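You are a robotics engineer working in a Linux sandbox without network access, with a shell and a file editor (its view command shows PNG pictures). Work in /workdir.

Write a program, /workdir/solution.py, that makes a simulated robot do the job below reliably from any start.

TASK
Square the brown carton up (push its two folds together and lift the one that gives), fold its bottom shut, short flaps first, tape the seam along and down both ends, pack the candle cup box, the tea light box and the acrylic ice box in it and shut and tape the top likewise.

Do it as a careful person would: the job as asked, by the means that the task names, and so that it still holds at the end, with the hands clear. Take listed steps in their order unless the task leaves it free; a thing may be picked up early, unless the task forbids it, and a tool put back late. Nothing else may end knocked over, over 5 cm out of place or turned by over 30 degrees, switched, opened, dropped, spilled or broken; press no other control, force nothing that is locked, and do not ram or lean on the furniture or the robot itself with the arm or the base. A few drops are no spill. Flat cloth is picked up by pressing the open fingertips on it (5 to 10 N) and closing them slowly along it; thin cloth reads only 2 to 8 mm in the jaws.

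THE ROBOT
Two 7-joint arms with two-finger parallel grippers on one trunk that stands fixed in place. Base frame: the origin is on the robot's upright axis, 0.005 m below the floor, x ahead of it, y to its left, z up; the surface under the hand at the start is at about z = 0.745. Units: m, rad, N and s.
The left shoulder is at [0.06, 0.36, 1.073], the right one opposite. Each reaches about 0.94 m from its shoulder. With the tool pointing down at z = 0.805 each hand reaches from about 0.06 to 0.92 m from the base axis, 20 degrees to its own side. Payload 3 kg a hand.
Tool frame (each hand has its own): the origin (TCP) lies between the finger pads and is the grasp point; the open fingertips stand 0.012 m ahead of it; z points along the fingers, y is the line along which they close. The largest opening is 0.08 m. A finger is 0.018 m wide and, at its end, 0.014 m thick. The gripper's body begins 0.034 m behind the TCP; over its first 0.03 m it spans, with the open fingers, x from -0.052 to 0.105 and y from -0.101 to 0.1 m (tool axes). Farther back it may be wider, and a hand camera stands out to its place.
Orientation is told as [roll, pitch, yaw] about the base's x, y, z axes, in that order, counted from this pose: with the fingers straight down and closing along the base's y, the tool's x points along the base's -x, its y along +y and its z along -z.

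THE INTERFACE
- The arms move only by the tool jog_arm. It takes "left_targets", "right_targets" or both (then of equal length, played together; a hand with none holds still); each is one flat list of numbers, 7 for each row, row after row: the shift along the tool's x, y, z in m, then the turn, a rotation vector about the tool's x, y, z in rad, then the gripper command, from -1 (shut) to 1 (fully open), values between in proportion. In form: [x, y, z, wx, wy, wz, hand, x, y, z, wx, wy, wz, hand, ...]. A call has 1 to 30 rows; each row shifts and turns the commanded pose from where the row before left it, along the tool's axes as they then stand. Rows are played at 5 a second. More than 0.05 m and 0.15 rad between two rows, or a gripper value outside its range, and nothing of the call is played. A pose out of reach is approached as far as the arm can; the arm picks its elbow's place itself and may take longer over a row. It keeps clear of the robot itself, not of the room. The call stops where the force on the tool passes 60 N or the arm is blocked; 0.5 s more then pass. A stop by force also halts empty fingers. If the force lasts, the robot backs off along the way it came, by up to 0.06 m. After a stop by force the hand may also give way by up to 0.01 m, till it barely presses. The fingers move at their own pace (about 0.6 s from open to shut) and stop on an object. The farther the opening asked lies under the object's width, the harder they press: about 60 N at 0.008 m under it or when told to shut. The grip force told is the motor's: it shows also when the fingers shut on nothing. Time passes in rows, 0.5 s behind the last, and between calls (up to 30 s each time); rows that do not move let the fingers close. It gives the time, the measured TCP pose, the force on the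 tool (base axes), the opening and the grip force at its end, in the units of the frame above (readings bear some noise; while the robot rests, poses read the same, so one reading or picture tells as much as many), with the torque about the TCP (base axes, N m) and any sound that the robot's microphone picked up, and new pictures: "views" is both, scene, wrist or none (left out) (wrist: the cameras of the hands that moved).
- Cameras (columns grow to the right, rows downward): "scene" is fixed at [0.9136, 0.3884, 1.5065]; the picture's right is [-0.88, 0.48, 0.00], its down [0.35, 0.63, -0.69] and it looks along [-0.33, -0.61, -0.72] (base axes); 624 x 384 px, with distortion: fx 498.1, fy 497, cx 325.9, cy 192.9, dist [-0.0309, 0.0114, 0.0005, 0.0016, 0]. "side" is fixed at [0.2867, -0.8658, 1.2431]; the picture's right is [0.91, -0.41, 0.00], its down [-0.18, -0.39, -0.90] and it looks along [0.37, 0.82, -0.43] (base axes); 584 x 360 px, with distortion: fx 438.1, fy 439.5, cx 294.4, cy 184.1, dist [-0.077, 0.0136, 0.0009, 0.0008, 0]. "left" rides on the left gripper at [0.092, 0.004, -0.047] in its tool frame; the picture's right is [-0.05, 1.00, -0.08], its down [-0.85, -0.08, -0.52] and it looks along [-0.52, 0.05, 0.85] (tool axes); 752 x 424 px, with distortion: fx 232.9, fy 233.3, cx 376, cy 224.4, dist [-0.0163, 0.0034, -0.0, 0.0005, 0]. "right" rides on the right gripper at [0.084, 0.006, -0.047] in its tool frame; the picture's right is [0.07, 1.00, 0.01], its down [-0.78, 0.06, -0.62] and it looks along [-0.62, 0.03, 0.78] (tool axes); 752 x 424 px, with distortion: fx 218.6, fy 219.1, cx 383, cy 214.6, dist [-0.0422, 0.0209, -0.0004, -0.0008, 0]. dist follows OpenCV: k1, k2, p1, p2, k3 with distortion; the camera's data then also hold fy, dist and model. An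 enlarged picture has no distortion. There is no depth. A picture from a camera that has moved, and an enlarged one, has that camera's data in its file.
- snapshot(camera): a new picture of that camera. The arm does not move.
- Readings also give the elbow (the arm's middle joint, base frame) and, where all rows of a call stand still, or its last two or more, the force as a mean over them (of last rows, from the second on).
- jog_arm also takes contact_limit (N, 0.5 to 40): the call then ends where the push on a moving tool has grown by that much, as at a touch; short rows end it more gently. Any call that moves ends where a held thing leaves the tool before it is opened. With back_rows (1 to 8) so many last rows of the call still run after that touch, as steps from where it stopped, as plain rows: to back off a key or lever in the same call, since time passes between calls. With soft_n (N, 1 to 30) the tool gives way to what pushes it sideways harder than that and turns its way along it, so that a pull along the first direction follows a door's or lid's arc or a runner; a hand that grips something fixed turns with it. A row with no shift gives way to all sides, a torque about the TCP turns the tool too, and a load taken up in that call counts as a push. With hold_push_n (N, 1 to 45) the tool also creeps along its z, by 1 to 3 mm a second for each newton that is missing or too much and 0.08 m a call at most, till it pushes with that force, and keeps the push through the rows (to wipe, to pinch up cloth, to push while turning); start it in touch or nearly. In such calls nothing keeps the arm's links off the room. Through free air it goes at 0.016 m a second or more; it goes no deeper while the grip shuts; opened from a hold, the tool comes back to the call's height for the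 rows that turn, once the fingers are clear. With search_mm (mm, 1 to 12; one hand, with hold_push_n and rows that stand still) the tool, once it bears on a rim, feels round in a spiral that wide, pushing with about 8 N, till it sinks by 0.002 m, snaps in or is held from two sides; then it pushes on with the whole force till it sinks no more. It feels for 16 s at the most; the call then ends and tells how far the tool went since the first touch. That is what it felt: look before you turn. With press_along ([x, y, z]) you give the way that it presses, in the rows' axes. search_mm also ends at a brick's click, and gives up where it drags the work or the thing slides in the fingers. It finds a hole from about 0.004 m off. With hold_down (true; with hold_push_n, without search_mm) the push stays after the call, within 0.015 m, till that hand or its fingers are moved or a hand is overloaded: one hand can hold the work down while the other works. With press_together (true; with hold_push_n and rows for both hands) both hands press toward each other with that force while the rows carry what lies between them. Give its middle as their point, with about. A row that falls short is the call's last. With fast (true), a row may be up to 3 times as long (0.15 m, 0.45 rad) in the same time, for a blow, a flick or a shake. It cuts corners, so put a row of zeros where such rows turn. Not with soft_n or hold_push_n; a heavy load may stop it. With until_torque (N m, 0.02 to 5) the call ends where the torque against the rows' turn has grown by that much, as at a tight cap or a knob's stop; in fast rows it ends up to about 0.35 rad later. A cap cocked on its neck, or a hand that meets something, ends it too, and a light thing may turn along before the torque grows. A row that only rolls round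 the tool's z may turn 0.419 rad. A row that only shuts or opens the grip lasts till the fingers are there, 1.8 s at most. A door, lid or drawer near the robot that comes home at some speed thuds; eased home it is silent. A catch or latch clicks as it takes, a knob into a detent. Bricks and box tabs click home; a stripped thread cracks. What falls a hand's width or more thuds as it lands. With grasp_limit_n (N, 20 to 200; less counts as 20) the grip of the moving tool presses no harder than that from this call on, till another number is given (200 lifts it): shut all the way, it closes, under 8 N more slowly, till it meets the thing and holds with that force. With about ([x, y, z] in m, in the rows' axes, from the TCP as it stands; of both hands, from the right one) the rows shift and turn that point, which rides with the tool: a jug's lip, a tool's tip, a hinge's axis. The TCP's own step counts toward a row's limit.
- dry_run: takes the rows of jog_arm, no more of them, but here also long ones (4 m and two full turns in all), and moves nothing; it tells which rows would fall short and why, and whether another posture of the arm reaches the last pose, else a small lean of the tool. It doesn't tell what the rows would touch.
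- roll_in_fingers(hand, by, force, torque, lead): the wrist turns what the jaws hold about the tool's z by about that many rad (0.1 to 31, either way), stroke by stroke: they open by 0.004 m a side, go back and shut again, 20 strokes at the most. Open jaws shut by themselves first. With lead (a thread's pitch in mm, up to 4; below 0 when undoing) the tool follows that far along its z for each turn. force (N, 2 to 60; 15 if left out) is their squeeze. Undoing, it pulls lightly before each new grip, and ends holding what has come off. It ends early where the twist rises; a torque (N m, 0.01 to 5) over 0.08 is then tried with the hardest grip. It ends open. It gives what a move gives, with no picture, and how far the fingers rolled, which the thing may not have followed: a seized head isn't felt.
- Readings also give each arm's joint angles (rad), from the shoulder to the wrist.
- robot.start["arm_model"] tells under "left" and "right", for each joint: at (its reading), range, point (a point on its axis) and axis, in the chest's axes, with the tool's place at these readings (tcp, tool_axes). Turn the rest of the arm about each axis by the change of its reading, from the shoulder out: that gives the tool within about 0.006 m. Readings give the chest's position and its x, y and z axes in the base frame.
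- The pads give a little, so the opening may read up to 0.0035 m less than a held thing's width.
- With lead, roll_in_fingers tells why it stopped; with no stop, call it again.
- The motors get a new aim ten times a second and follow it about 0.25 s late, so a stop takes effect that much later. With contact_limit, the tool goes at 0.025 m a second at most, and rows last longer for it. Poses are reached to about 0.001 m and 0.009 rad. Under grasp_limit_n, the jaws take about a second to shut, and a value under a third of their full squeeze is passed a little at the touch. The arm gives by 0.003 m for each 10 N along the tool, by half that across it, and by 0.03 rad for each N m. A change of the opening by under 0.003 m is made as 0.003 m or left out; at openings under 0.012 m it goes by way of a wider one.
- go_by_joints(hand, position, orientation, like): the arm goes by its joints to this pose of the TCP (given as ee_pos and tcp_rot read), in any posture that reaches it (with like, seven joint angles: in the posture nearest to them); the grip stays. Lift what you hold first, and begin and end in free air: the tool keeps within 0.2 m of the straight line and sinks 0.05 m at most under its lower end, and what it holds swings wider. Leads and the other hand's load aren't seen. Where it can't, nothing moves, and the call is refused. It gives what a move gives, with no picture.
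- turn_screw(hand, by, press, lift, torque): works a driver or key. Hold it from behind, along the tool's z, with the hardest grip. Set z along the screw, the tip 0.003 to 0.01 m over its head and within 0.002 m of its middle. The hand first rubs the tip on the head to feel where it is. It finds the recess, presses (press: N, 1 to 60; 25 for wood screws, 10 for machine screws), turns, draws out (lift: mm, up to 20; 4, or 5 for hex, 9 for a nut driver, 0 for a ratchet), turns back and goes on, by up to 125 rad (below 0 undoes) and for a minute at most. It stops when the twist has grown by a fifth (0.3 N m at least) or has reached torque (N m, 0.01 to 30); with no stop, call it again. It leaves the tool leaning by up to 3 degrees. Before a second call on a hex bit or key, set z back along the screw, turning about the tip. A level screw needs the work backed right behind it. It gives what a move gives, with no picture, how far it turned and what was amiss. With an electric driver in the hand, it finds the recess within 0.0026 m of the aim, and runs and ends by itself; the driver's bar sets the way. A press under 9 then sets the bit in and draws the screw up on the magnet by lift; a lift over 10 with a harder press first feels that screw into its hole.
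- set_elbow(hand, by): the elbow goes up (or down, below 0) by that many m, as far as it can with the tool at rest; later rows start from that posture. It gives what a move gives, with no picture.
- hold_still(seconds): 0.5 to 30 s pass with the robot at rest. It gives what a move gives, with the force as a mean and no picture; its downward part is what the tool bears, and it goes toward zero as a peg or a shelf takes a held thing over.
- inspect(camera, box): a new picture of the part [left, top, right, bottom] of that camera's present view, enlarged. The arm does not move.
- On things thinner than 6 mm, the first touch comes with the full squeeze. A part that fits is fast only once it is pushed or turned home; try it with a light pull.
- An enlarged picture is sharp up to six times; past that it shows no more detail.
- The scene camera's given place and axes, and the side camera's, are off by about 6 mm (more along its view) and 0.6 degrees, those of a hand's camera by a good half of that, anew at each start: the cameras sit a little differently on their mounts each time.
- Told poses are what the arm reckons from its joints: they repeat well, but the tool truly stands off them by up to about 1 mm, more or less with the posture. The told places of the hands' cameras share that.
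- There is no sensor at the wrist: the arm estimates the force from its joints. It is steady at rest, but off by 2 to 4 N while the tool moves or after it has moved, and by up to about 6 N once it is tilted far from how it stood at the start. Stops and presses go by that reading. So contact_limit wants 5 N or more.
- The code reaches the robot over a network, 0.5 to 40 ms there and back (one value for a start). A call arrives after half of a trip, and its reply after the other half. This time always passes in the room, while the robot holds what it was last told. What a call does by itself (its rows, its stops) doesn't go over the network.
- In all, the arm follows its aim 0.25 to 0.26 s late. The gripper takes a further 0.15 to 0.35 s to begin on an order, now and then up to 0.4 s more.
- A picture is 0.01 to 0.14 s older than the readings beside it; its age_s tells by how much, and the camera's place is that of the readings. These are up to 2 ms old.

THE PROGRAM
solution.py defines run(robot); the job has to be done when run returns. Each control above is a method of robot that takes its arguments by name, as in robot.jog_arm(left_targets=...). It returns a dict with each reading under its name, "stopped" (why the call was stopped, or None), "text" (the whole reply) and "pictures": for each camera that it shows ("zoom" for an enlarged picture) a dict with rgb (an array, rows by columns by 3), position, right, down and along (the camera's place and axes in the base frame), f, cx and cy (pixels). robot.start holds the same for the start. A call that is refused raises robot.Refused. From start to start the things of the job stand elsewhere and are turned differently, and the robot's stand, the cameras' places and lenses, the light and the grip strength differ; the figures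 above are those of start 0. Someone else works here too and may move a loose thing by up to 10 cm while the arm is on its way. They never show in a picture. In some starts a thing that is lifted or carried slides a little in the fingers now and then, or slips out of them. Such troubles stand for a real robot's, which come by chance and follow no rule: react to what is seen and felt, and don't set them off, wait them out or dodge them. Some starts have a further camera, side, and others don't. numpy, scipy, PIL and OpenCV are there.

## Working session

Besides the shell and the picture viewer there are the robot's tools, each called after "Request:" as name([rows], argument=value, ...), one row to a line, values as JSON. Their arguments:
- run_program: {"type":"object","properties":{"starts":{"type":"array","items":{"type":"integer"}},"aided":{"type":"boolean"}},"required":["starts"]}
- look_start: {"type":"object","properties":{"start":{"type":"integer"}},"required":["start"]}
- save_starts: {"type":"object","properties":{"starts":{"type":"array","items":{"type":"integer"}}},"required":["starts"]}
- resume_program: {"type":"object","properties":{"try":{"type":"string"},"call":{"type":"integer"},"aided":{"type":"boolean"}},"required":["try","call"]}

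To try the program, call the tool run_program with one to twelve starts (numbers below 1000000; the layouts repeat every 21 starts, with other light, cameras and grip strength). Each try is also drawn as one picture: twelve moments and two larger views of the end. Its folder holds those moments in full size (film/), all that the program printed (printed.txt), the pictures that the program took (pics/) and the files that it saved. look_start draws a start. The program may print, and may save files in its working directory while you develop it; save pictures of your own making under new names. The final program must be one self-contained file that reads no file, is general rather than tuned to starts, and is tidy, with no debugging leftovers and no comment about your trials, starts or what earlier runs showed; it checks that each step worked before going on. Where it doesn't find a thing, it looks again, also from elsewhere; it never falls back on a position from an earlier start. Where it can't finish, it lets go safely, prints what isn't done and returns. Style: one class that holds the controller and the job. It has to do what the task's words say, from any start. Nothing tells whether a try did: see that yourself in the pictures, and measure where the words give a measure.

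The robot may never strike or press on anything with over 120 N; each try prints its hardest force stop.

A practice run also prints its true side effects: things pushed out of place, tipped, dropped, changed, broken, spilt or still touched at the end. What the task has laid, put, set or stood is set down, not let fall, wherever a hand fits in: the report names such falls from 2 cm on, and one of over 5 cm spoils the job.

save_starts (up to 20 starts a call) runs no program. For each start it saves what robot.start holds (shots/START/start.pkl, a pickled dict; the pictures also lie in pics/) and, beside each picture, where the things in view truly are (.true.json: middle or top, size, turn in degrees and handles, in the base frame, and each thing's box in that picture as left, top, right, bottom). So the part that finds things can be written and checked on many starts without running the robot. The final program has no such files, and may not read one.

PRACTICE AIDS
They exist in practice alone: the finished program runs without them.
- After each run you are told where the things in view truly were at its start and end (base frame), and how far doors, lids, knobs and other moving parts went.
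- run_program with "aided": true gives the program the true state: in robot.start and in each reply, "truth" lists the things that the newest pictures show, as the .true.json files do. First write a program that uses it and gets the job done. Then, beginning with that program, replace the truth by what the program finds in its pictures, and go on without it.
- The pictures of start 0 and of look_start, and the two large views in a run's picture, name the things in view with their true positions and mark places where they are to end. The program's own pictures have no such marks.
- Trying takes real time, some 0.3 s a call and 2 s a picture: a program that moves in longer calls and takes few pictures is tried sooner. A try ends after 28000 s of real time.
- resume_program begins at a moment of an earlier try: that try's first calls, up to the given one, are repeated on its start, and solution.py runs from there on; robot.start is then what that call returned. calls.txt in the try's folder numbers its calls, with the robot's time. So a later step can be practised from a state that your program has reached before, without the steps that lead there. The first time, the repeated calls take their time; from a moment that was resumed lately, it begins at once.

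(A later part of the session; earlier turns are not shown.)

```bash
cd /workdir; cat src/a_head.py src/a_poses.py
```

```text
"""Erects a flat carton, tapes its bottom, packs three boxes into it and tapes its top."""
import re
from contextlib import suppress
from itertools import islice, product, takewhile
from types import SimpleNamespace

import cv2
import numpy as np
from scipy.optimize import minimize
from scipy.spatial.transform import Rotation

X, Y, UP = np.eye(3)
DOWN = np.diag([-1.0, 1.0, -1.0])
NOWHERE = np.zeros((0, 3))
HANDS = ("left", "right")
SIDE = {"left": 1.0, "right": -1.0}
OTHER = {"left": "right", "right": "left"}
OPEN, SHUT, LEAST_STEP = 1.0, -1.0, 0.003
ARM, TABLE = 0.715, 0.743
ATTEMPTS, MOST_CALLS = 5, 30
REST = [0.0, -0.3, 0.0, 2.4, 0.0, 1.0, 0.0]
# Where the left hand looks round from: x, y, z, turn inward and tilt. The right hand mirrors it.
SURVEY = ((0.48, 0.2, 1.16, 0, -12), (0.72, 0.25, 1.1, 0, 0), (0.6, 0.17, 1.13, 85, -8), (0.6, 0.14, 1.13, 165, -15))

# The carton, in metres: wall lengths, hinge heights over its middle, flaps.
LENGTH, WIDTH, BOARD = 0.19, 0.135, 0.0035
LONG_HINGE, SHORT_HINGE, FLAP = 0.0503, 0.046, 0.0675
TO_FLAP_TIPS, TO_SHUT_FACE = 0.119, 0.0538
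FLAT = 2.0
# Opening it: the angle between its walls, how far the hands press past the folds, and the lean of each hand.
OPENING = ((FLAT, -0.02, 10, 20), (FLAT, 0, 10, 20), (FLAT, 0.018, 10, 20), (6, 0.018, 10, 20), (15, 0.012, 10, 20),
           (30, 0.007, 10, 20), (45, 0.005, 12, 25), (60, 0.001, 25, 30), (72, 0.001, 31, 30), (83, 0.001, 31, 30))
# Pushing a flap: its fold, how far from its hinge it is touched, and the hand's lean.
# The pads meet the flap squarely as long as they can: slanted, they slip, and the light carton slides away.
PUSHING = ((-62, 0.05, 62), (-25, 0.044, 84), (0, 0.044, 84), (15, 0.043, 74), (30, 0.043, 62), (45, 0.0385, 57),
           (60, 0.03, 57), (90, 0.027, 57), (105, 0.024, 57), (130, 0.021, 55))
# Bending flaps outward and easing them back: their splay, and how far the carton is lifted by them.
SPLAYING = ((45, 0), (60, 0.01), (75, 0.03), (90, 0.05), (107, 0.08), (90, 0.06), (70, 0.03), (55, 0.01), (55, 0.001))
# Rolling the tape on: places along the seam, and the slope of the gun there.
SEAM = ((0.08, 10), (0.055, 10), (0.025, 10), (-0.005, 10), (-0.025, -5), (-0.045, -18), (-0.065, -32), (-0.085, -45))
# The roller's outermost places: along the seam, over the carton's middle, and the slope of the gun.
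TAPE_CORNERS = ((0.14, 0.1, 10), (0.14, 0.007, 10), (-0.085, 0.062, -45), (-0.12, 0.064, -65), (-0.11, 0.005, -65))

BOXES = {
    "candle cup box": (0.115, 0.052, 0.042),
    "tea light box": (0.12, 0.042, 0.038),
    "acrylic ice box": (0.075, 0.05, 0.04),
}
# Where each goes, along the carton from its middle and over the table, and the roll and the pitch of the hand that
# sets it there: rolled, the hand dips deeper into the opening.
PACKING = {
    "candle cup box": (0.0365, 0.042, 15, 12),
    "tea light box": (-0.0365, 0.043, -15, 12),
    "acrylic ice box": (0.025, 0.0705, 0, 0),
}
# The leans along a box with which a hand may grip it.
PITCHES = (0, -22, 22)

# Colours, as Lab's a and b over its lightness.
TINTS = {"candle cup box": (0.0, 0.0), "tea light box": (-0.26, -0.14), "acrylic ice box": (0.33, -0.39),
         "tape gun": (0.68, 0.47), "leaflet": (0.0, 0.05)}
CELL = 0.003
SETTING, SQUEEZE, HANDLE = 7, 0.005, 0.022
HOLDING_FORCE, ROLLING_FORCE = 20, 8

# Points over a hand's body, camera and neck in the tool frame, and over the end of a forearm from the wrist's joint.
HAND = np.array([*product((-0.045, 0.03), (-0.101, -0.05, 0, 0.05, 0.101), (-0.034, -0.07, -0.11)),
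                 *product((0.074, 0.111), (-0.022, 0.022), (-0.05, -0.086)),
                 *((*rim, z) for rim in ((0.06, 0), (0, 0.06), (-0.06, 0), (0, -0.06))
                   for z in (-0.16, -0.2, -0.24, -0.29))])
FOREARM = np.array([*product((0.04, -0.05, -0.14), (-0.045, 0.04, 0.125), (-0.04, 0.04))])
# The camera and the edges of a fingertip in the tool frame; three places on the tape gun, from where it is gripped.
CAMERA = np.array([0.088, 0.0, -0.047])
FINGERTIP = np.array([[0.0065, 0, 0.012], [-0.0065, 0, 0.012], [0.009, 0, 0.0095], [-0.009, 0, 0.0095]])
ROLL_TOP = np.array([0.074, 0.0275, 0.0245])
ROLLER = np.array([0.1807, -0.0327, 0.0])
SIDE_PLATE = np.array([0.14, -0.01, -0.029])


def require(condition, complaint):
    if not condition:
        raise RuntimeError(complaint)


def first(entry):
    return entry[0]


# ---------------------------------------------------------------------- geometry

def length(v):
    return np.linalg.norm(v, axis=-1)


def unit(v):
    return v / length(v)[..., None]


def cos(degrees):
    return np.cos(np.radians(degrees))


def sin(degrees):
    return np.sin(np.radians(degrees))


def wrap(degrees, period=360):
    return (degrees + period / 2) % period - period / 2


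def heading(degrees):
    return np.array([cos(degrees), sin(degrees), 0.0])


def bearing(v):
    return np.degrees(np.arctan2(v @ Y, v @ X))


def turn(axis, degrees):
    return Rotation.from_rotvec(np.radians(degrees) * np.asarray(axis, float)).as_matrix()


def frame(z, x):
    """The axes whose z is given and whose x lies nearest to the given one."""
    z = unit(z)
    x = unit(x - z * (x @ z))
    return np.column_stack([x, np.cross(z, x), z])


def slant(out, degrees):
    """The upright, leant toward `out`."""
    return UP * cos(degrees) + out * sin(degrees)


def lean(out, degrees):
    """A tool that points down, its wrist and its camera leant toward `out`."""
    return frame(-slant(out, degrees), slant(out, degrees + 90))


def touching(point, normal, axes):
    """The tool position at which the fingertips touch a plane at `point`."""
    tip = axes[:, 2] * 0.012
    return point - tip + normal * (tip @ normal - min(FINGERTIP @ axes.T @ normal))


def jaws(opening):
    return float(np.clip(opening / 0.04 - 1, -1, 1))


def back_from(pose, distance):
    return (pose[0] - pose[1][:, 2] * distance, *pose[1:])


def raised(pose, height):
    return (pose[0] + UP * height, *pose[1:])


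def alike(pose, other):
    return length(pose[0] - other[0]) < 0.02 and Rotation.from_matrix(pose[1].T @ other[1]).magnitude() < 0.15


# ---------------------------------------------------------------------- the arms

def shoulder(hand):
    return np.array([0.06, 0.36 * SIDE[hand], 1.073])


def nearer_hands(item):
    return sorted(HANDS, key=lambda hand: length(shoulder(hand) - item.middle))


def wrist(hand, position, axes):
    """Where the wrist's joint stands from the shoulder."""
    flange = position - axes[:, 2] * 0.21 - shoulder(hand)
    return flange - 0.088 * unit(flange - axes[:, 2] * (flange @ axes[:, 2:]))


def middle_roll(hand, position):
    return bearing(position - shoulder(hand)) - 45 * SIDE[hand]


def roll_of(hand, position, axes):
    """By how many degrees the tool is rolled from the middle of the wrist's range."""
    return wrap(bearing(np.cross(axes[:, 1], UP) - axes[:, 0]) - middle_roll(hand, position))


def swing_and_roll(hand, position, axes, before):
    """Splits an orientation into a tilt and a roll that stays in the wrist's range, or close to the roll before."""
    normal = np.cross(-UP, axes[:, 2])
    tilt = normal / max(np.linalg.norm(normal), 1e-9) * np.arccos(np.clip(-axes[2, 2], -1, 1))
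    roll = np.radians(middle_roll(hand, position) + roll_of(hand, position, axes))
    step = wrap(roll - before, 2 * np.pi)
    return np.r_[tilt, before + step if abs(step) < 0.4 else roll]


def forearm(joint):
    """The direction of the forearm that brings the wrist's joint to its place."""
    reach = length(joint)[..., None]
    slope = np.arcsin(joint[..., 2:] / reach) - np.arccos(np.minimum((reach + 0.0476 / reach) / 0.786, 1)) - 0.21
    return unit(joint * [1, 1, 0]) * np.cos(slope) + UP * np.sin(slope)


def strain(hand, position, axes):
    """How near a pose comes to the other hand's home or to an end of the reach, the wrist's bend or its roll.
    At the end it is 1."""
    joint = wrist(hand, position, axes)
    reach, sideways = length(joint) / ARM, unit(np.cross(UP, joint))
    bend = np.cross(forearm(joint), sideways) @ axes[:, 2] - (sideways @ axes[:, 2]) ** 2
    roll = abs(roll_of(hand, position, axes)) / (190 + 32 * axes[2, 2])
    across = 0.73 - SIDE[hand] * (position - axes[:, 2] * 0.1) @ Y
    return np.max([across, reach, 1.24 - reach, 0.78 + 0.4 * bend, 0.7 + 0.3 * roll], axis=0)


def arm_points(hand, position, axes, grip=OPEN):
    """Points over the outside of a hand and its forearm, the twelve of the fingers first."""
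    fingers = [(x, side * (0.02 * (grip + 1) + y), z) for side in (-1, 1) for x in (-0.009, 0.009)
               for y, z in ((0, 0.012), (0.014, 0.012), (0.02, -0.012))]
    joint = wrist(hand, position, axes)
    ahead = forearm(joint)
    hinge = unit(np.cross(ahead, axes[:, 2]))
    strut = (shoulder(hand) + joint)[..., None, :] + FOREARM @ np.stack([ahead, hinge, np.cross(ahead, hinge)], axis=-2)
    return np.concatenate([position[..., None, :] + np.r_[fingers, HAND] @ axes.T, strut], axis=-2)


# ---------------------------------------------------------------------- poses of the hands

def opening(carton, angle, press, prop_lean, lift_lean):
    """Both hands at the folds of the lying carton: one props the fold on the table, the other lifts the one
    that gives."""
    along, edge = heading(carton.yaw), FINGERTIP[3]
    prop, lifter = HANDS if along[1] < 0 else HANDS[::-1]
    low = carton.middle - along * LENGTH / 2
    high = carton.middle + along * LENGTH / 2 + slant(along, 90 - angle) * WIDTH
    prop_axes, lift_axes = lean(-along, prop_lean), lean(along, lift_lean)
    height = 0.0155 * sin(prop_lean) + 0.0025 * cos(prop_lean) + 0.0004 - BOARD
    steep = angle > 50
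    inward = press / 2 + steep * (height * cos(angle) - BOARD) / sin(angle)
    return {prop: (low + UP * height + along * inward - prop_axes @ edge, prop_axes, jaws(0.04)),
            lifter: (high - unit(high - low) * press / 2 + steep * (UP * 0.003 - along * 0.002) - lift_axes @ edge,
                     lift_axes, jaws(0.04))}


def raising(carton, away=0.0):
    """The ways, (hand, pose), to take the bottom flap of the lying carton's uppermost wall, or to stand `away`
    from it."""
    along, bottom = heading(carton.yaw), heading(carton.yaw - 90)
    hinge = carton.middle + slant(along, 90 - carton.angle) * WIDTH + bottom * (LONG_HINGE + away)
    return [(hand, (*on_flap(hinge - slant(bottom, 45) * 0.014, bottom, along * along[1] * SIDE[hand], 45), OPEN))
            for hand in HANDS]


def dangling(pose, carton, goal, height):
    """Where a hand's pose on that flap comes to when the carton hangs so high over a goal."""
    out, camera = heading(goal.yaw + 90), turn(UP, goal.yaw - carton.yaw) @ pose[1][:, 0]
    return hinge_of(goal, out) + UP * (0.054 + height), frame(-slant(out, 5 + 83 * height), camera)


def sides(carton, long):
    """The outward direction of the long or the short wall that faces each hand."""
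    out = heading(carton.yaw + 90 + (0 if long else carton.angle))
    toward = out if long else heading(carton.yaw)
    return {hand: out * np.copysign(SIDE[hand], (out @ toward) * toward[1] * SIDE[hand]) for hand in HANDS}


def hinge_of(carton, out):
    """The middle of the upper hinge of the wall that faces `out`."""
    along, across = heading(carton.yaw), heading(carton.yaw + carton.angle)
    if abs(out @ along) < 0.1:
        return carton.middle + across * np.sign(out @ across) * WIDTH / 2 + UP * LONG_HINGE
    return carton.middle + along * np.sign(out @ along) * LENGTH / 2 + UP * SHORT_HINGE


def held_flaps(carton, long):
    """For each hand its flap: the hinge, the outward direction and the side of the hand's camera."""
    return {hand: (hinge_of(carton, out), out, np.cross(UP, out) * SIDE[hand])
            for hand, out in sides(carton, long).items()}


def on_flap(hinge, out, camera, splay, tilt=None):
    """A hand that holds a flap which is splayed outward by so many degrees."""
    return hinge + slant(out, splay) * 0.05, frame(-slant(out, splay if tilt is None else tilt), camera)


def bending(flaps, splay, lift):
    return {hand: raised(on_flap(*flap, splay), lift) for hand, flap in flaps.items()}


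def flap_index(carton, out):
    return int(np.argmax([heading(carton.yaw + side + wall) @ out
                          for side in (-90, 90) for wall in (carton.angle, 180)]))


def near_flap(carton):
    """The outward direction of the open flap that faces the robot, or else the left."""
    outs = [out for long in (False, True) for out in sides(carton, long).values()]
    return min(outs, key=lambda out: out @ [1, -0.5, 0] + (carton.folds[flap_index(carton, out)] > 20))


def far_side(carton):
    """The outward direction of the long wall that faces away from the robot."""
    return heading(wrap(carton.yaw + 90, 180))


def swivelling(carton, goal, by):
    """The carton's near flap at steps along a turn and a slide to a goal."""
    out, flaps = near_flap(carton), []
    for step in between(carton, changed(carton, middle=goal, yaw=carton.yaw + by)):
        turned = turn(UP, step.yaw - carton.yaw) @ out
        flaps.append((hinge_of(step, turned), turned, np.cross(turned, UP)))
    return flaps


def on_face(carton, out, fold, radius, axes):
    """A hand whose fingertips touch the outside of a flap that is folded inward by so many degrees."""
    normal = slant(out, 90 - fold)
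    return touching(hinge_of(carton, out) + slant(out, -fold) * radius + normal * BOARD, normal, axes), axes, jaws(0.07)


def pushing(carton, outs, fold, away=0.0):
    """Hands that push their flaps in from the side, or stand `away` from them."""
    folds, radii, leans = np.transpose(PUSHING)
    return {hand: back_from(on_face(carton, out, fold, np.interp(fold, folds, radii),
                                    lean(out, np.interp(fold, folds, leans))), away)
            for hand, out in outs.items()}


def pressing(carton, out):
    """The poses through which a hand presses a half folded long flap home from above."""
    return [on_face(carton, out, fold, 0.046, frame(-slant(out, 18), -out)) for fold in (35, 52, 67, 84, 100)]


def bracing(carton, hand):
    """The poses through which a hand presses its half folded long flap home with one finger, till the other one
    stands against the wall below."""
    hinge, out, camera = held_flaps(carton, True)[hand]
    axes, gap = frame(-slant(out, 35), camera), 0.057
    edge = axes[:, 2] * 0.012 + slant(out, -55) * gap / 2
    return [(hinge + slant(out, -fold) * 0.0445 + slant(out, 90 - fold) * BOARD - edge, axes, jaws(gap))
            for fold in (35, 52, 67, 84, 98)]


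def trapping(carton, fold, height, away=0.0):
    """The left hand on the side edge of the far long flap, or `away` from it; the right one's open fingertips so high
    over both short flaps."""
    out, side = far_side(carton), np.cross(UP, far_side(carton))
    flap = slant(out, -fold)
    edge = hinge_of(carton, out) + flap * 0.061 + side * (LENGTH / 2 - 0.013)
    return {"left": back_from((edge, frame(-side - flap * 0.15, -flap)), away),
            "right": (carton.middle - out * 0.03 + UP * (SHORT_HINGE + BOARD + 0.012 + height), frame(-UP, -out), OPEN)}


def clasping(carton, lift, turned, squeeze):
    """Both hands with their fingertips on the long walls of the carton, which is lifted and turned end over end."""
    outs, poses = sides(carton, True), {}
    for hand, out in outs.items():
        axes = turn(outs["left"], turned) @ lean(out, 77 + 26 * turned / 180)
        spot = carton.middle + UP * (lift - 0.009) + out * (WIDTH / 2 + BOARD - squeeze)
        poses[hand] = touching(spot, out, axes), axes, OPEN
    return poses


def shifting(carton):
    """The hands that take a standing carton along: one at an open flap if there is one, or else both at its walls."""
    if min(carton.folds) < 20:
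        return {"left": on_flap(*swivelling(carton, carton.middle, 0)[0], 20)}
    return clasping(carton, 0.02, 2 * carton.lower_fold, -0.03)


def seam(carton):
    """The direction of the seam, away from the robot."""
    return heading(wrap(carton.yaw, 180))


def rolling(carton, along, up, slope):
    """The tape gun with its roller at a place of the carton's section along the seam."""
    ahead = seam(carton)
    axes = frame(np.cross(ahead, UP), -slant(ahead, slope))
    return changed(thing("tape gun", carton.middle + ahead * along + UP * up - axes @ ROLLER), frame=axes)


def grips(item, pitches):
    """The ways, (hand, pose), to grip the tape gun by its handle or a box across its width."""
    along = heading(item.yaw)
    if item.name == "tape gun":
        return [("right", (item.middle + UP * 0.001, frame(-UP, -along), jaws(0.055)))]
    _, width, height = item.size
    poses = [(item.middle + UP * (height / 2 - 0.015) + slant(way, pitch) * 0.012, frame(-slant(way, pitch), -way),
              jaws(width + 0.016)) for way in (along, -along) for pitch in pitches]
    return [(hand, pose) for pose in poses for hand in HANDS]


def on_roll(gun, short, tilt, gap):
    """The way to set the edge of the right hand's far pad on the gun's roll, so far short of its middle."""
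    roll = gun.middle + axes_of(gun) @ ROLL_TOP
    out = unit((roll - shoulder("right")) * [1, 1, 0])
    axes = frame(-slant(out, -tilt), np.cross(out, UP))
    return "right", (roll - out * short - axes @ [0, -gap / 2, 0.012], axes, jaws(gap))


def presses(item):
    """The ways, (hand, pose), to set fingertips on a thing's top. On the tape gun they reach as far as they can."""
    if item.name == "tape gun":
        ways = [on_roll(item, short, tilt, 0.05) for short in (0.022, 0.028, 0.034, 0.04) for tilt in (33, 38)]
        return [min(ways, key=lambda way: max(strain("right", *way[1][:2]), 0.992))]
    if item.name == "carton":
        spot, grip = item.middle + heading(item.yaw) * LENGTH / 2 + UP * 0.008, OPEN
        leans = product(range(0, 360, 45), (0, -18, 18))
    else:
        spot, grip = item.middle + UP * item.size[2] / 2, jaws(item.size[0] - 0.045)
        leans = (90, 0), (270, 0)
    tools = [lean(heading(item.yaw + yaw), tilt) for yaw, tilt in leans]
    return [(hand, (touching(spot, UP, axes), axes, grip)) for axes in tools for hand in HANDS]


def leading(hand, poses):
    """How far the fingertips go ahead of the wrist's joint on their way through the poses."""
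    steps = np.diff([*map(first, poses)], axis=0)
    return max((pose[0] - shoulder(hand) - wrist(hand, *pose[:2])) @ step / (length(step) + 0.001)
               for pose, step in zip(poses, steps))


def tows(item):
    """The ways, (hand, pose), to grip a thing from afar: by an end, or the tape gun between its roll and the boss
    on its hub."""
    if item.name == "carton":
        return []
    if item.name in BOXES:
        return [(hand, (position - unit(axes[:, 2] * [1, 1, 0]) * (item.size[0] / 2 - 0.022), axes, grip))
                for hand, (position, axes, grip) in grips(item, (-22, 22, 35))]
    back = -heading(item.yaw)
    ways = [("right", (item.middle + back * 0.095 + UP * 0.001, lean(back, tilt), jaws(0.055)))
            for tilt in (0, 12, 24, 32)]
    return ways + [on_roll(item, 0.0535 - 0.08 * cos(tilt), tilt, 0.08) for tilt in (14, 23)]


def carried(pose, item, goal):
    """Where a hand's pose on a thing comes to when the thing is brought to a goal."""
    spin = axes_of(goal) @ axes_of(item).T
    return (goal.middle + spin @ (pose[0] - item.middle), spin @ pose[1], *pose[2:])


def room(hand, pose, blocks):
    """How much a pose has to spare, in the arm's reach and round the hand."""
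    return np.minimum(ARM * (1 - strain(hand, *pose[:2])), clearance(arm_points(hand, *pose), blocks))


def toil(hand, pose, blocks):
    """Ranks poses: by their strain, unless they lack reach or room."""
    effort = max(strain(hand, *pose[:2]), 0.88)
    return effort ** 8 + 1000 * max(effort - 0.985, 0) - 200 * min(room(hand, pose, blocks), 0.005)


def most_room(ways, shifts, blocks):
    """The room that the best of the ways has, for each shift of these."""
    return np.max([room(hand, (pose[0] + shifts, *pose[1:]), blocks) for hand, pose in ways], axis=0)


def reach_to_spare(stages, shifts):
    """How much reach the arms have to spare through all stages, for each shift of these."""
    return ARM * (1 - np.max([strain(hand, pose[0] + shifts, pose[1])
                              for stage in stages for hand, pose in stage.items()], axis=0))


def taken_up(stages, items):
    """Points, about a centimetre apart, over the hands at all stages and over the things."""
    points = np.concatenate([arm_points(hand, *pose) for stage in stages for hand, pose in stage.items()]
                            + [*map(outline, items)])
    return points[np.unique(np.round(points / 0.01), axis=0, return_index=True)[1]]


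def leaving_room(options, count):
    """Of the options, (effort, thing at a place), the one that is easiest together with so many more apart from it."""
    options = sorted(options, key=first)[::len(options) // 700 + 1]
    efforts, rims = np.array([effort for effort, _ in options]), np.array([outline(item) for _, item in options])
    apart = free = np.array([clearance(rims, blocks_of([item])) > 0.042 for _, item in options])
    total = 1.01 * efforts
    for _ in range(count):
        further = np.where(free, efforts, 9)
        total, free = total + further.min(axis=1), free & apart[further.argmin(axis=1)]
    return options[total.argmin()][1]


def risk(*margins):
    """Grows steeply as any of the margins shrinks, and passes 1 before one is used up."""
    return sum(np.exp(-margin / 0.012) for margin in margins)
```

```bash
cd /workdir; cat src/a_image.py
```

```text
# ---------------------------------------------------------------------- shapes
# A block is four rows: its middle and its three half edges. A line is its two ends.
BLOCK_EDGES = np.array([[np.r_[1, np.roll([end, a, b], axis)] for end in (-1, 1)]
                        for a in (-1, 1) for b in (-1, 1) for axis in range(3)])


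def thing(name, middle, yaw=0.0, **more):
    return SimpleNamespace(name=name, middle=np.array(middle, float), yaw=yaw, pitch=0.0, frame=np.eye(3), **more)


def laid(box, floor):
    """The ways in which a box may lie at its place on a floor of that height."""
    long, wide, high = BOXES[box.name]
    return [changed(box, size=size, middle=np.r_[box.middle[:2], floor + size[2] / 2])
            for size in ((long, wide, high), (long, high, wide))]


def changed(item, **changes):
    return SimpleNamespace(**{**vars(item), **changes})


def near(item, goal, distance, degrees):
    return np.linalg.norm(item.middle - goal.middle) < distance and abs(item.yaw - goal.yaw) < degrees


def carton_blocks(carton):
    """Walls and flaps. A lying carton is placed by its lowest wall, a standing one by its middle."""
    across, tube = (UP, Y) if carton.lying else (Y, UP)
    short = X * cos(carton.angle) + across * sin(carton.angle)
    end = X * sin(carton.angle) - across * cos(carton.angle)
    middle = short * WIDTH / 2 * carton.lying
    walls = [(X * LENGTH / 2, end, short * WIDTH / 2, SHORT_HINGE),
             (short * WIDTH / 2, across, X * LENGTH / 2, LONG_HINGE)]
    walls += [(-place, -out, along, hinge) for place, out, along, hinge in walls]
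    blocks = []
    for (place, out, along, hinge), upper_fold in zip(walls, carton.folds):
        blocks.append([middle + place + out * BOARD / 2, along, tube * hinge, out * BOARD / 2])
        for way, fold in ((tube, upper_fold), (-tube, carton.lower_fold)):
            flap = (way * cos(fold) - out * sin(fold)) * FLAP / 2
            board = (out * cos(fold) + way * sin(fold)) * BOARD / 2
            blocks.append([middle + place + way * hinge + flap + board, along - unit(along) * 0.003, flap, board])
    return blocks


def ring(middle, radius):
    return [[middle + heading(angle) * radius, middle + heading(angle + 15) * radius] for angle in range(0, 360, 15)]


def edges_of(blocks):
    return np.einsum("eki,bij->bekj", BLOCK_EDGES, blocks).reshape(-1, 2, 3)


def axes_of(item):
    return item.frame @ turn(UP, item.yaw) @ turn(Y, item.pitch)


def shape(item):
    """The blocks that a thing fills and the edges by which it is known, in the base frame."""
    if item.name == "tape gun":
        blocks = [[X * -0.0515 - UP * 0.001, X * 0.063, Y * 0.0105, UP * 0.0155],
                  [ROLL_TOP - UP * 0.026, X * 0.05, Y * 0.05, UP * 0.025],
                  [X * 0.155 - Y * 0.03, X * 0.035, Y * 0.025, UP * 0.025]]
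        lines = [*edges_of(blocks[:1]), *ring(ROLL_TOP, 0.054), *ring(ROLL_TOP, 0.037)]
    elif item.name == "leaflet":
        foot, half, rise = Y * -0.096 + UP * 0.004, X * 0.21, Y * 0.144 + UP * 0.258
        blocks = [[foot + rise / 2 + Y * 0.1, half, rise / 2, Y * 0.1]]
        lines = [[foot - half, foot + half], [foot - half, foot - half + rise], [foot + half, foot + half + rise]]
    else:
        blocks = carton_blocks(item) if item.name == "carton" else [[0 * X, *np.diag(item.size) / 2]]
        lines = edges_of(blocks)
        if item.name == "carton" and min(item.folds) >= 90:
            lid = [UP * (TO_SHUT_FACE - BOARD / 2), X * (LENGTH / 2 - 0.003), Y * (WIDTH / 2), UP * BOARD / 2]
            lines = edges_of([lid, *blocks[::3], *blocks[2::3]])
    spin = axes_of(item).T
    return np.array(blocks) @ spin + np.outer([1, 0, 0, 0], item.middle), np.array(lines) @ spin + item.middle


def bulk(item):
    """The blocks to keep out of. For the carton, one spans each pair of opposite walls with their flaps."""
    blocks, axes = shape(item)[0], axes_of(item)
    if item.name != "carton":
        return blocks
    pairs = [edges_of(blocks[np.arange(12) // 3 % 2 == long]).reshape(-1, 3) @ axes for long in (0, 1)]
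    return [np.r_[[corners.min(axis=0) + corners.max(axis=0)], np.diag(np.ptp(corners, axis=0))] / 2 @ axes.T
            for corners in pairs]


def blocks_of(items):
    return [block for item in items if item for block in bulk(item)]


def outline(item):
    """Points along the edges of a thing's blocks."""
    lines = edges_of(shape(item)[0])
    return np.concatenate([along_lines(lines, *sampling(lines, 0.029)), lines[::3].reshape(-1, 3)])


def between(item, goal):
    """A thing at steps along its straight way to a goal."""
    count = int(np.linalg.norm(goal.middle - item.middle) / 0.03 + abs(goal.yaw - item.yaw) / 10) + 2
    return [changed(item, middle=middle, yaw=yaw)
            for middle, yaw in zip(np.linspace(item.middle, goal.middle, count),
                                   np.linspace(item.yaw, goal.yaw, count))]


def clearance(points, blocks):
    """How far the nearest of the points stays from the blocks, below 0 inside one.
    Takes many sets of points at once."""
    least = np.ones(points.shape[:-2])
    for middle, *halves in blocks:
        inverse = np.linalg.inv(halves)
        beyond = (abs((points - middle) @ inverse) - 1) / length(inverse.T)
        least = np.minimum(least, beyond.max(axis=-1).min(axis=-1, initial=1.0))
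    return least


def sampling(lines, spacing):
    """Spreads points over lines: for each its line and its share of the way along that."""
    counts = np.round(np.linalg.norm(lines[:, 1] - lines[:, 0], axis=1) / spacing + 0.1).astype(int)
    return np.repeat(np.arange(len(lines)), counts), np.concatenate([(np.arange(n) + 0.5) / max(n, 1) for n in counts])


def along_lines(lines, which, share):
    return lines[which, 0] + (lines[which, 1] - lines[which, 0]) * share[:, None]


def in_sight(points, eye, blocks):
    seen = np.ones(len(points), bool)
    for middle, *halves in blocks:
        inverse = np.linalg.inv(halves * (1 - 0.0003 / np.linalg.norm(halves, axis=1))[:, None])
        start, way = (points - middle) @ inverse, (eye - points) @ inverse + 1e-9
        low, high = (-1 - start) / way, (1 - start) / way
        seen &= np.minimum(low, high).max(axis=1).clip(0) >= np.maximum(low, high).min(axis=1)
    return seen


# ---------------------------------------------------------------------- pictures

def view_of(picture, mount):
    """A picture made ready for measuring. `mount.error` corrects the place and the axes of its camera."""
    lab = cv2.GaussianBlur(cv2.cvtColor(np.float32(picture["rgb"]) / 255, cv2.COLOR_RGB2Lab), (0, 0), 0.7)
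    colour = lab * np.float32([1, 1.5, 1.5])
    edges = edge_field(colour)
    return SimpleNamespace(picture=picture, mount=mount, colour=colour,
                           edges=np.float32(np.dstack([edges.real, edges.imag])),
                           tint=lab[..., 1:] / (lab[..., :1] + 16))


def project(view, points):
    """The pixels at which points show; far outside the picture for those behind the camera."""
    picture, error = view.picture, view.mount.error
    axes = np.column_stack([picture["right"], picture["down"], picture["along"]])
    local = (points - picture["position"] - axes @ error[:3]) @ (axes @ Rotation.from_rotvec(error[3:]).as_matrix())
    depth = np.maximum(local[..., 2], 1e-6)
    x, y = (local[..., 0] / depth).clip(-2.5, 2.5), (local[..., 1] / depth).clip(-1.6, 1.6)
    k1, k2, p1, p2 = picture.get("dist", np.zeros(5))[:4]
    square = x * x + y * y
    scale = np.maximum(1 + square * (k1 + square * k2), 0.75) + 2 * (p1 * y + p2 * x)
    return np.stack([picture["cx"] + picture["f"] * (x * scale + p2 * square),
                     picture["cy"] + picture.get("fy", picture["f"]) * (y * scale + p1 * square)], axis=-1)


def shows(view, pixels):
    return ((pixels > 3) & (pixels < np.array(view.tint.shape[1::-1]) - 4)).all(axis=-1)


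def sample(image, pixels):
    return cv2.remap(image, np.float32(pixels), None, cv2.INTER_LINEAR, borderMode=cv2.BORDER_REPLICATE)


def edge_field(image):
    """Edges as complex numbers: the square of the gradient, summed over the colours."""
    gradient = cv2.Sobel(image, -1, 1, 0, scale=1 / 8) + 1j * cv2.Sobel(image, -1, 0, 1, scale=1 / 8)
    return (gradient ** 2).sum(axis=-1)


def level_grid(middle, cells, cell=CELL):
    steps = np.arange(-cells, cells + 1) * cell
    return middle + steps[None, :, None] * X + steps[:, None, None] * Y


def level_maps(views, grid, tint=None, contrast=2.5):
    """What the views agree on in a level plane: its edges, and where it has the given tint."""
    edges, paint, count = 0, np.zeros(grid.shape[:2]), 0.5
    for view in views:
        pixels = project(view, grid)
        shown, field = shows(view, pixels), edge_field(sample(view.colour, pixels))
        edges, count = edges + shown * field / (abs(field) + contrast ** 2), count + shown
        if tint is not None:
            off = np.linalg.norm(sample(view.tint, pixels) - tint, axis=-1) / (0.15 + 0.15 * np.hypot(*tint))
            paint += shown * np.exp(-off ** 2)
    return edges / count, cv2.blur(paint / count, (3, 3))


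def tinted(views, box):
    """The share of a box's top that shows its colour."""
    grid = box.middle + (level_grid(UP, 20, 0.045) * box.size / 2) @ axes_of(box).T
    return np.mean(level_maps(views, grid, TINTS[box.name])[1] > 0.15)


def candidates(views, item, within, yaws):
    """Yields (score, middle, yaw): a thing's own place, then where within that distance its level edges and its
    colour show best."""
    blocks, lines = shape(item)
    lines = lines[abs(lines[:, 1, 2] - lines[:, 0, 2]) < 0.1 * np.linalg.norm(lines[:, 1] - lines[:, 0], axis=1)]
    which, share = sampling(lines, CELL)
    points = along_lines(lines, which, share)
    seen = in_sight(points, item.middle + UP * 0.3, blocks)
    offsets, outward = points[seen] - item.middle, np.cross(UP, (lines[:, 1] - lines[:, 0])[which[seen]])
    outward /= np.copysign(np.linalg.norm(outward, axis=1), (outward * offsets).sum(axis=1))[:, None]
    reach, rim = int(within / CELL), int(np.linalg.norm(offsets[:, :2], axis=1).max() / CELL) + 6
    scores = np.zeros((len(yaws), 2 * reach + 1, 2 * reach + 1), np.float32)
    layers = np.round((offsets[:, 2] - offsets[:, 2].max()) / 0.009)
    for part in (layers == layer for layer in np.unique(layers) if np.mean(layers == layer) > 0.05):
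        grid = level_grid(item.middle + UP * offsets[part, 2].mean(), reach + rim)
        edges, paint = level_maps(views, grid, TINTS.get(item.name))
        maps = cv2.GaussianBlur(np.float32(np.dstack([edges.real, edges.imag, paint])), (0, 0), 0.8)
        for score, yaw in zip(scores, yaws):
            places, outs = (vectors[part] @ turn(UP, yaw - item.yaw).T for vectors in (offsets, outward))
            doubled = (outs[:, 0] + 1j * outs[:, 1]) ** 2
            pattern = np.zeros((2 * rim + 1, 2 * rim + 1, 3), np.float32)
            for channel, aside, weight in ((0, 0, doubled.real), (1, 0, doubled.imag), (2, -0.01, 1), (2, 0.012, -0.8)):
                cells = np.round((places + outs * aside) / CELL).astype(int) + rim
                np.add.at(pattern, (cells[:, 1], cells[:, 0], channel), weight)
            score += cv2.matchTemplate(maps, pattern, cv2.TM_CCORR) / len(offsets)
    grid = level_grid(item.middle, reach)
    yield float(scores[abs(yaws - item.yaw).argmin(), reach, reach]), item.middle, item.yaw
    while scores.max() > 0:
        best = np.unravel_index(scores.argmax(), scores.shape)
        yield float(scores[best]), grid[best[1:]], float(yaws[best[0]])
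        scores[:, np.linalg.norm(grid - grid[best[1:]], axis=-1) < rim * CELL / 2] = 0


def edge_profiles(view, pixels, normals, span):
    """For each pixel, how clearly an edge crosses its normal at every half pixel within the span."""
    field = sample(view.edges, pixels[:, None] + normals[:, None] * np.arange(-span, span + 0.1, 0.5)[:, None])
    doubled = np.column_stack([normals[:, 0] ** 2 - normals[:, 1] ** 2, 2 * normals[:, 0] * normals[:, 1]])
    strength = np.float32((field * doubled[:, None]).sum(axis=-1).clip(0))
    return strength / (cv2.dilate(strength, np.ones((1, 9))) + 1.5 ** 2)


def normals_of(pixels, ahead):
    return unit((ahead - pixels)[:, ::-1] * [1, -1] + 1e-12)


def line_support(views, lines, blocks):
    """The share of the lines, as far as they are in sight, that lies on the pictures' edges."""
    which, share = sampling(lines, 0.006)
    points, found = along_lines(lines, which, share), [np.zeros(15)]
    for view in views:
        pixels = project(view, points)
        normals = normals_of(pixels, project(view, along_lines(lines, which, share + 0.01)))
        seen = shows(view, pixels) & in_sight(points, view.picture["position"], blocks)
        found.append(edge_profiles(view, pixels, normals, 4)[seen, 6:11].max(axis=1))
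    return np.concatenate(found).mean()


def seen_fold(views, carton, index):
    """The fold at which the tip and the sides of an upper flap show. Where none shows, it is the one expected."""
    found = [(0.53, carton.folds[index])]
    for fold in range(-60, 76, 2):
        blocks = shape(changed(carton, folds=np.where(np.arange(4) == index, fold, carton.folds)))[0]
        lines = edges_of(blocks[[3 * index + 1]])
        tip, flanks = (line_support(views, part, blocks) for part in (lines[6::3], lines[1::3]))
        found.append((np.sqrt(tip * flanks), fold))
    return max(found)[1]


def tape_contrast(view, carton):
    """How far the tape's colour stands out from the card's along the seam and down both ends, as far as these are
    in sight."""
    line = [X * along + UP * TO_SHUT_FACE for along in np.linspace(-0.08, 0.08, 17)]
    line += [X * end * (LENGTH / 2 + BOARD) + UP * height for end in (-1, 1) for height in (0.036, 0.028, 0.02)]
    line = carton.middle + line @ axes_of(carton).T
    across = np.outer([-0.012, -0.008, 0.008, 0.012, -0.05, -0.042, 0.042, 0.05], heading(carton.yaw + carton.angle))
    tints = sample(view.tint, project(view, line[:, None] + across))
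    seen = in_sight(line, view.picture["position"], shape(carton)[0])
    return seen * length(tints[:, :4].mean(axis=1) - tints[:, 4:].mean(axis=1))


def adjust(knobs, amounts):
    for (owner, name, step), amount in zip(knobs, amounts):
        setattr(owner, name, getattr(owner, name) + step * amount)


def best_amounts(profiles, slopes, span, blurs):
    """The knob amounts that bring the most points onto edges; `slopes` tells the pixels that each moves them."""
    rows, amounts = np.arange(len(profiles)), np.zeros(slopes.shape[1])

    def cost(trial, table):
        place = (2 * (slopes @ trial + span)).clip(0, 4 * span - 1e-3)
        low, high = table[rows, place.astype(int)], table[rows, place.astype(int) + 1]
        return trial @ trial - (low + (high - low) * (place % 1)).sum(), 2 * trial - 2 * (high - low) @ slopes

    for blur in blurs:
        blurred = cv2.GaussianBlur(profiles, (0, 1), 2 * blur)
        for knob in np.eye(len(amounts)):
            amounts = min(amounts + knob * np.linspace(-1, 1, 21)[:, None], key=lambda trial: cost(trial, blurred)[0])
        amounts = minimize(cost, amounts, args=(blurred,), jac=True, method="BFGS", options={"maxiter": 80}).x
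    return amounts, -cost(amounts, profiles)[0] / len(profiles)


def fit(views, items, knobs, span=16):
    """Turns knobs, (owner, attribute, likely error), till the things' edges lie on the pictures'.
    Returns the share that do."""
    def outlines():
        return [np.concatenate(parts) for parts in zip(*map(shape, items))]

    def trace(ahead=0.0):
        points = along_lines(outlines()[1], which, share + ahead)
        return np.concatenate([project(view, points[mask]) for view, mask in zip(views, masks)])

    support = 0.0
    for blurs in ((3, 1.5), (1.2, 0.6)):
        blocks, lines = outlines()
        which, share = sampling(lines, 0.009)
        spots = along_lines(lines, which, share)
        masks = [shows(view, project(view, spots)) & in_sight(spots, view.picture["position"], blocks)
                 for view in views]
        owner = np.repeat(np.arange(len(views)), np.sum(masks, axis=1))
        if len(owner) < 20:
            return 0.0
        pixels = trace()
        normals = normals_of(pixels, trace(0.01))
        profiles = np.concatenate([edge_profiles(views[n], pixels[owner == n], normals[owner == n], span)
                                   for n in np.unique(owner)])
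        slopes = []
        for knob in knobs:
            adjust([knob], [0.01])
            slopes.append(((trace() - pixels) * normals).sum(axis=1) * 100)
            adjust([knob], [-0.01])
        amounts, support = best_amounts(profiles, np.column_stack(slopes), span, blurs)
        adjust(knobs, amounts)
    return support


def knobs_of(item, height=0.0):
    knobs = [(item, "middle", X * 0.008), (item, "middle", Y * 0.008), (item, "middle", UP * height),
             (item, "yaw", 5.0)]
    if item.name == "carton" and item.angle != FLAT:
        knobs += [(item, "angle", 6.0)] + [(item, "folds", flap * 10)
                                           for flap in np.eye(4)[item.folds < 85] if not item.lying]
    return knobs


def locate(views, item, within, yaws, tries=4, height=0.0, outside=None):
    """Moves a thing to the place that the pictures bear out best. Returns the share of its edges that show there."""
    found = []
    for score, middle, yaw in islice(candidates(views, item, within, yaws), tries):
        trial = changed(item, middle=middle, yaw=yaw)
        support = fit(views, [trial], knobs_of(trial, height))
        support -= 0.3 * (item.name in BOXES and tinted(views, trial) < 0.3)
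        if not (outside and near(trial, outside, 0.09, 360)):
            found.append((score + 2 * support, support, trial))
    _, support, trial = max(found, key=lambda entry: entry[0], default=(0, 0.0, item))
    vars(item).update(vars(trial))
    return support


def table_edges(views, height, inside):
    """Up to four square-set lines, (outward normal, offset), that show clearly round the points known to be on
    the table."""
    grid = level_grid(np.r_[inside.mean(axis=0)[:2], height], 230)
    edges = level_maps(views, grid, contrast=5.0)[0]
    points, edges = grid[abs(edges) > 0.15], edges[abs(edges) > 0.15]
    lines = []
    for angle in np.arange(0, 360, 0.5):
        normal, least = heading(angle), (inside @ heading(angle)).max()
        cells = ((points @ normal - least) / CELL + 1).clip(0, 150).astype(int)
        votes = np.bincount(cells, (edges * np.exp(-2j * np.radians(angle))).real.clip(0) ** 2, 151)[1:-1]
        votes = np.convolve(votes, [-1, -1, 0, 1, 2, 1, 0, -1, -1], "same")
        lines.append((votes.max(), normal, least + (votes.argmax() + 0.5) * CELL))
    best = max((lines[start::180] for start in range(180)), key=lambda four: sum(map(first, four)))
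    return [(normal, offset) for votes, normal, offset in best if votes > 100]


def short_of_wall(leaflet, edges):
    """A line, (normal, offset), that keeps the hands off the wall behind the leaflet."""
    back = heading(leaflet.yaw + 90)
    lines = [(-normal, 0.64 - offset) for normal, offset in edges if normal @ back < -0.8]
    return lines[0] if lines else (back, leaflet.middle @ back)
```

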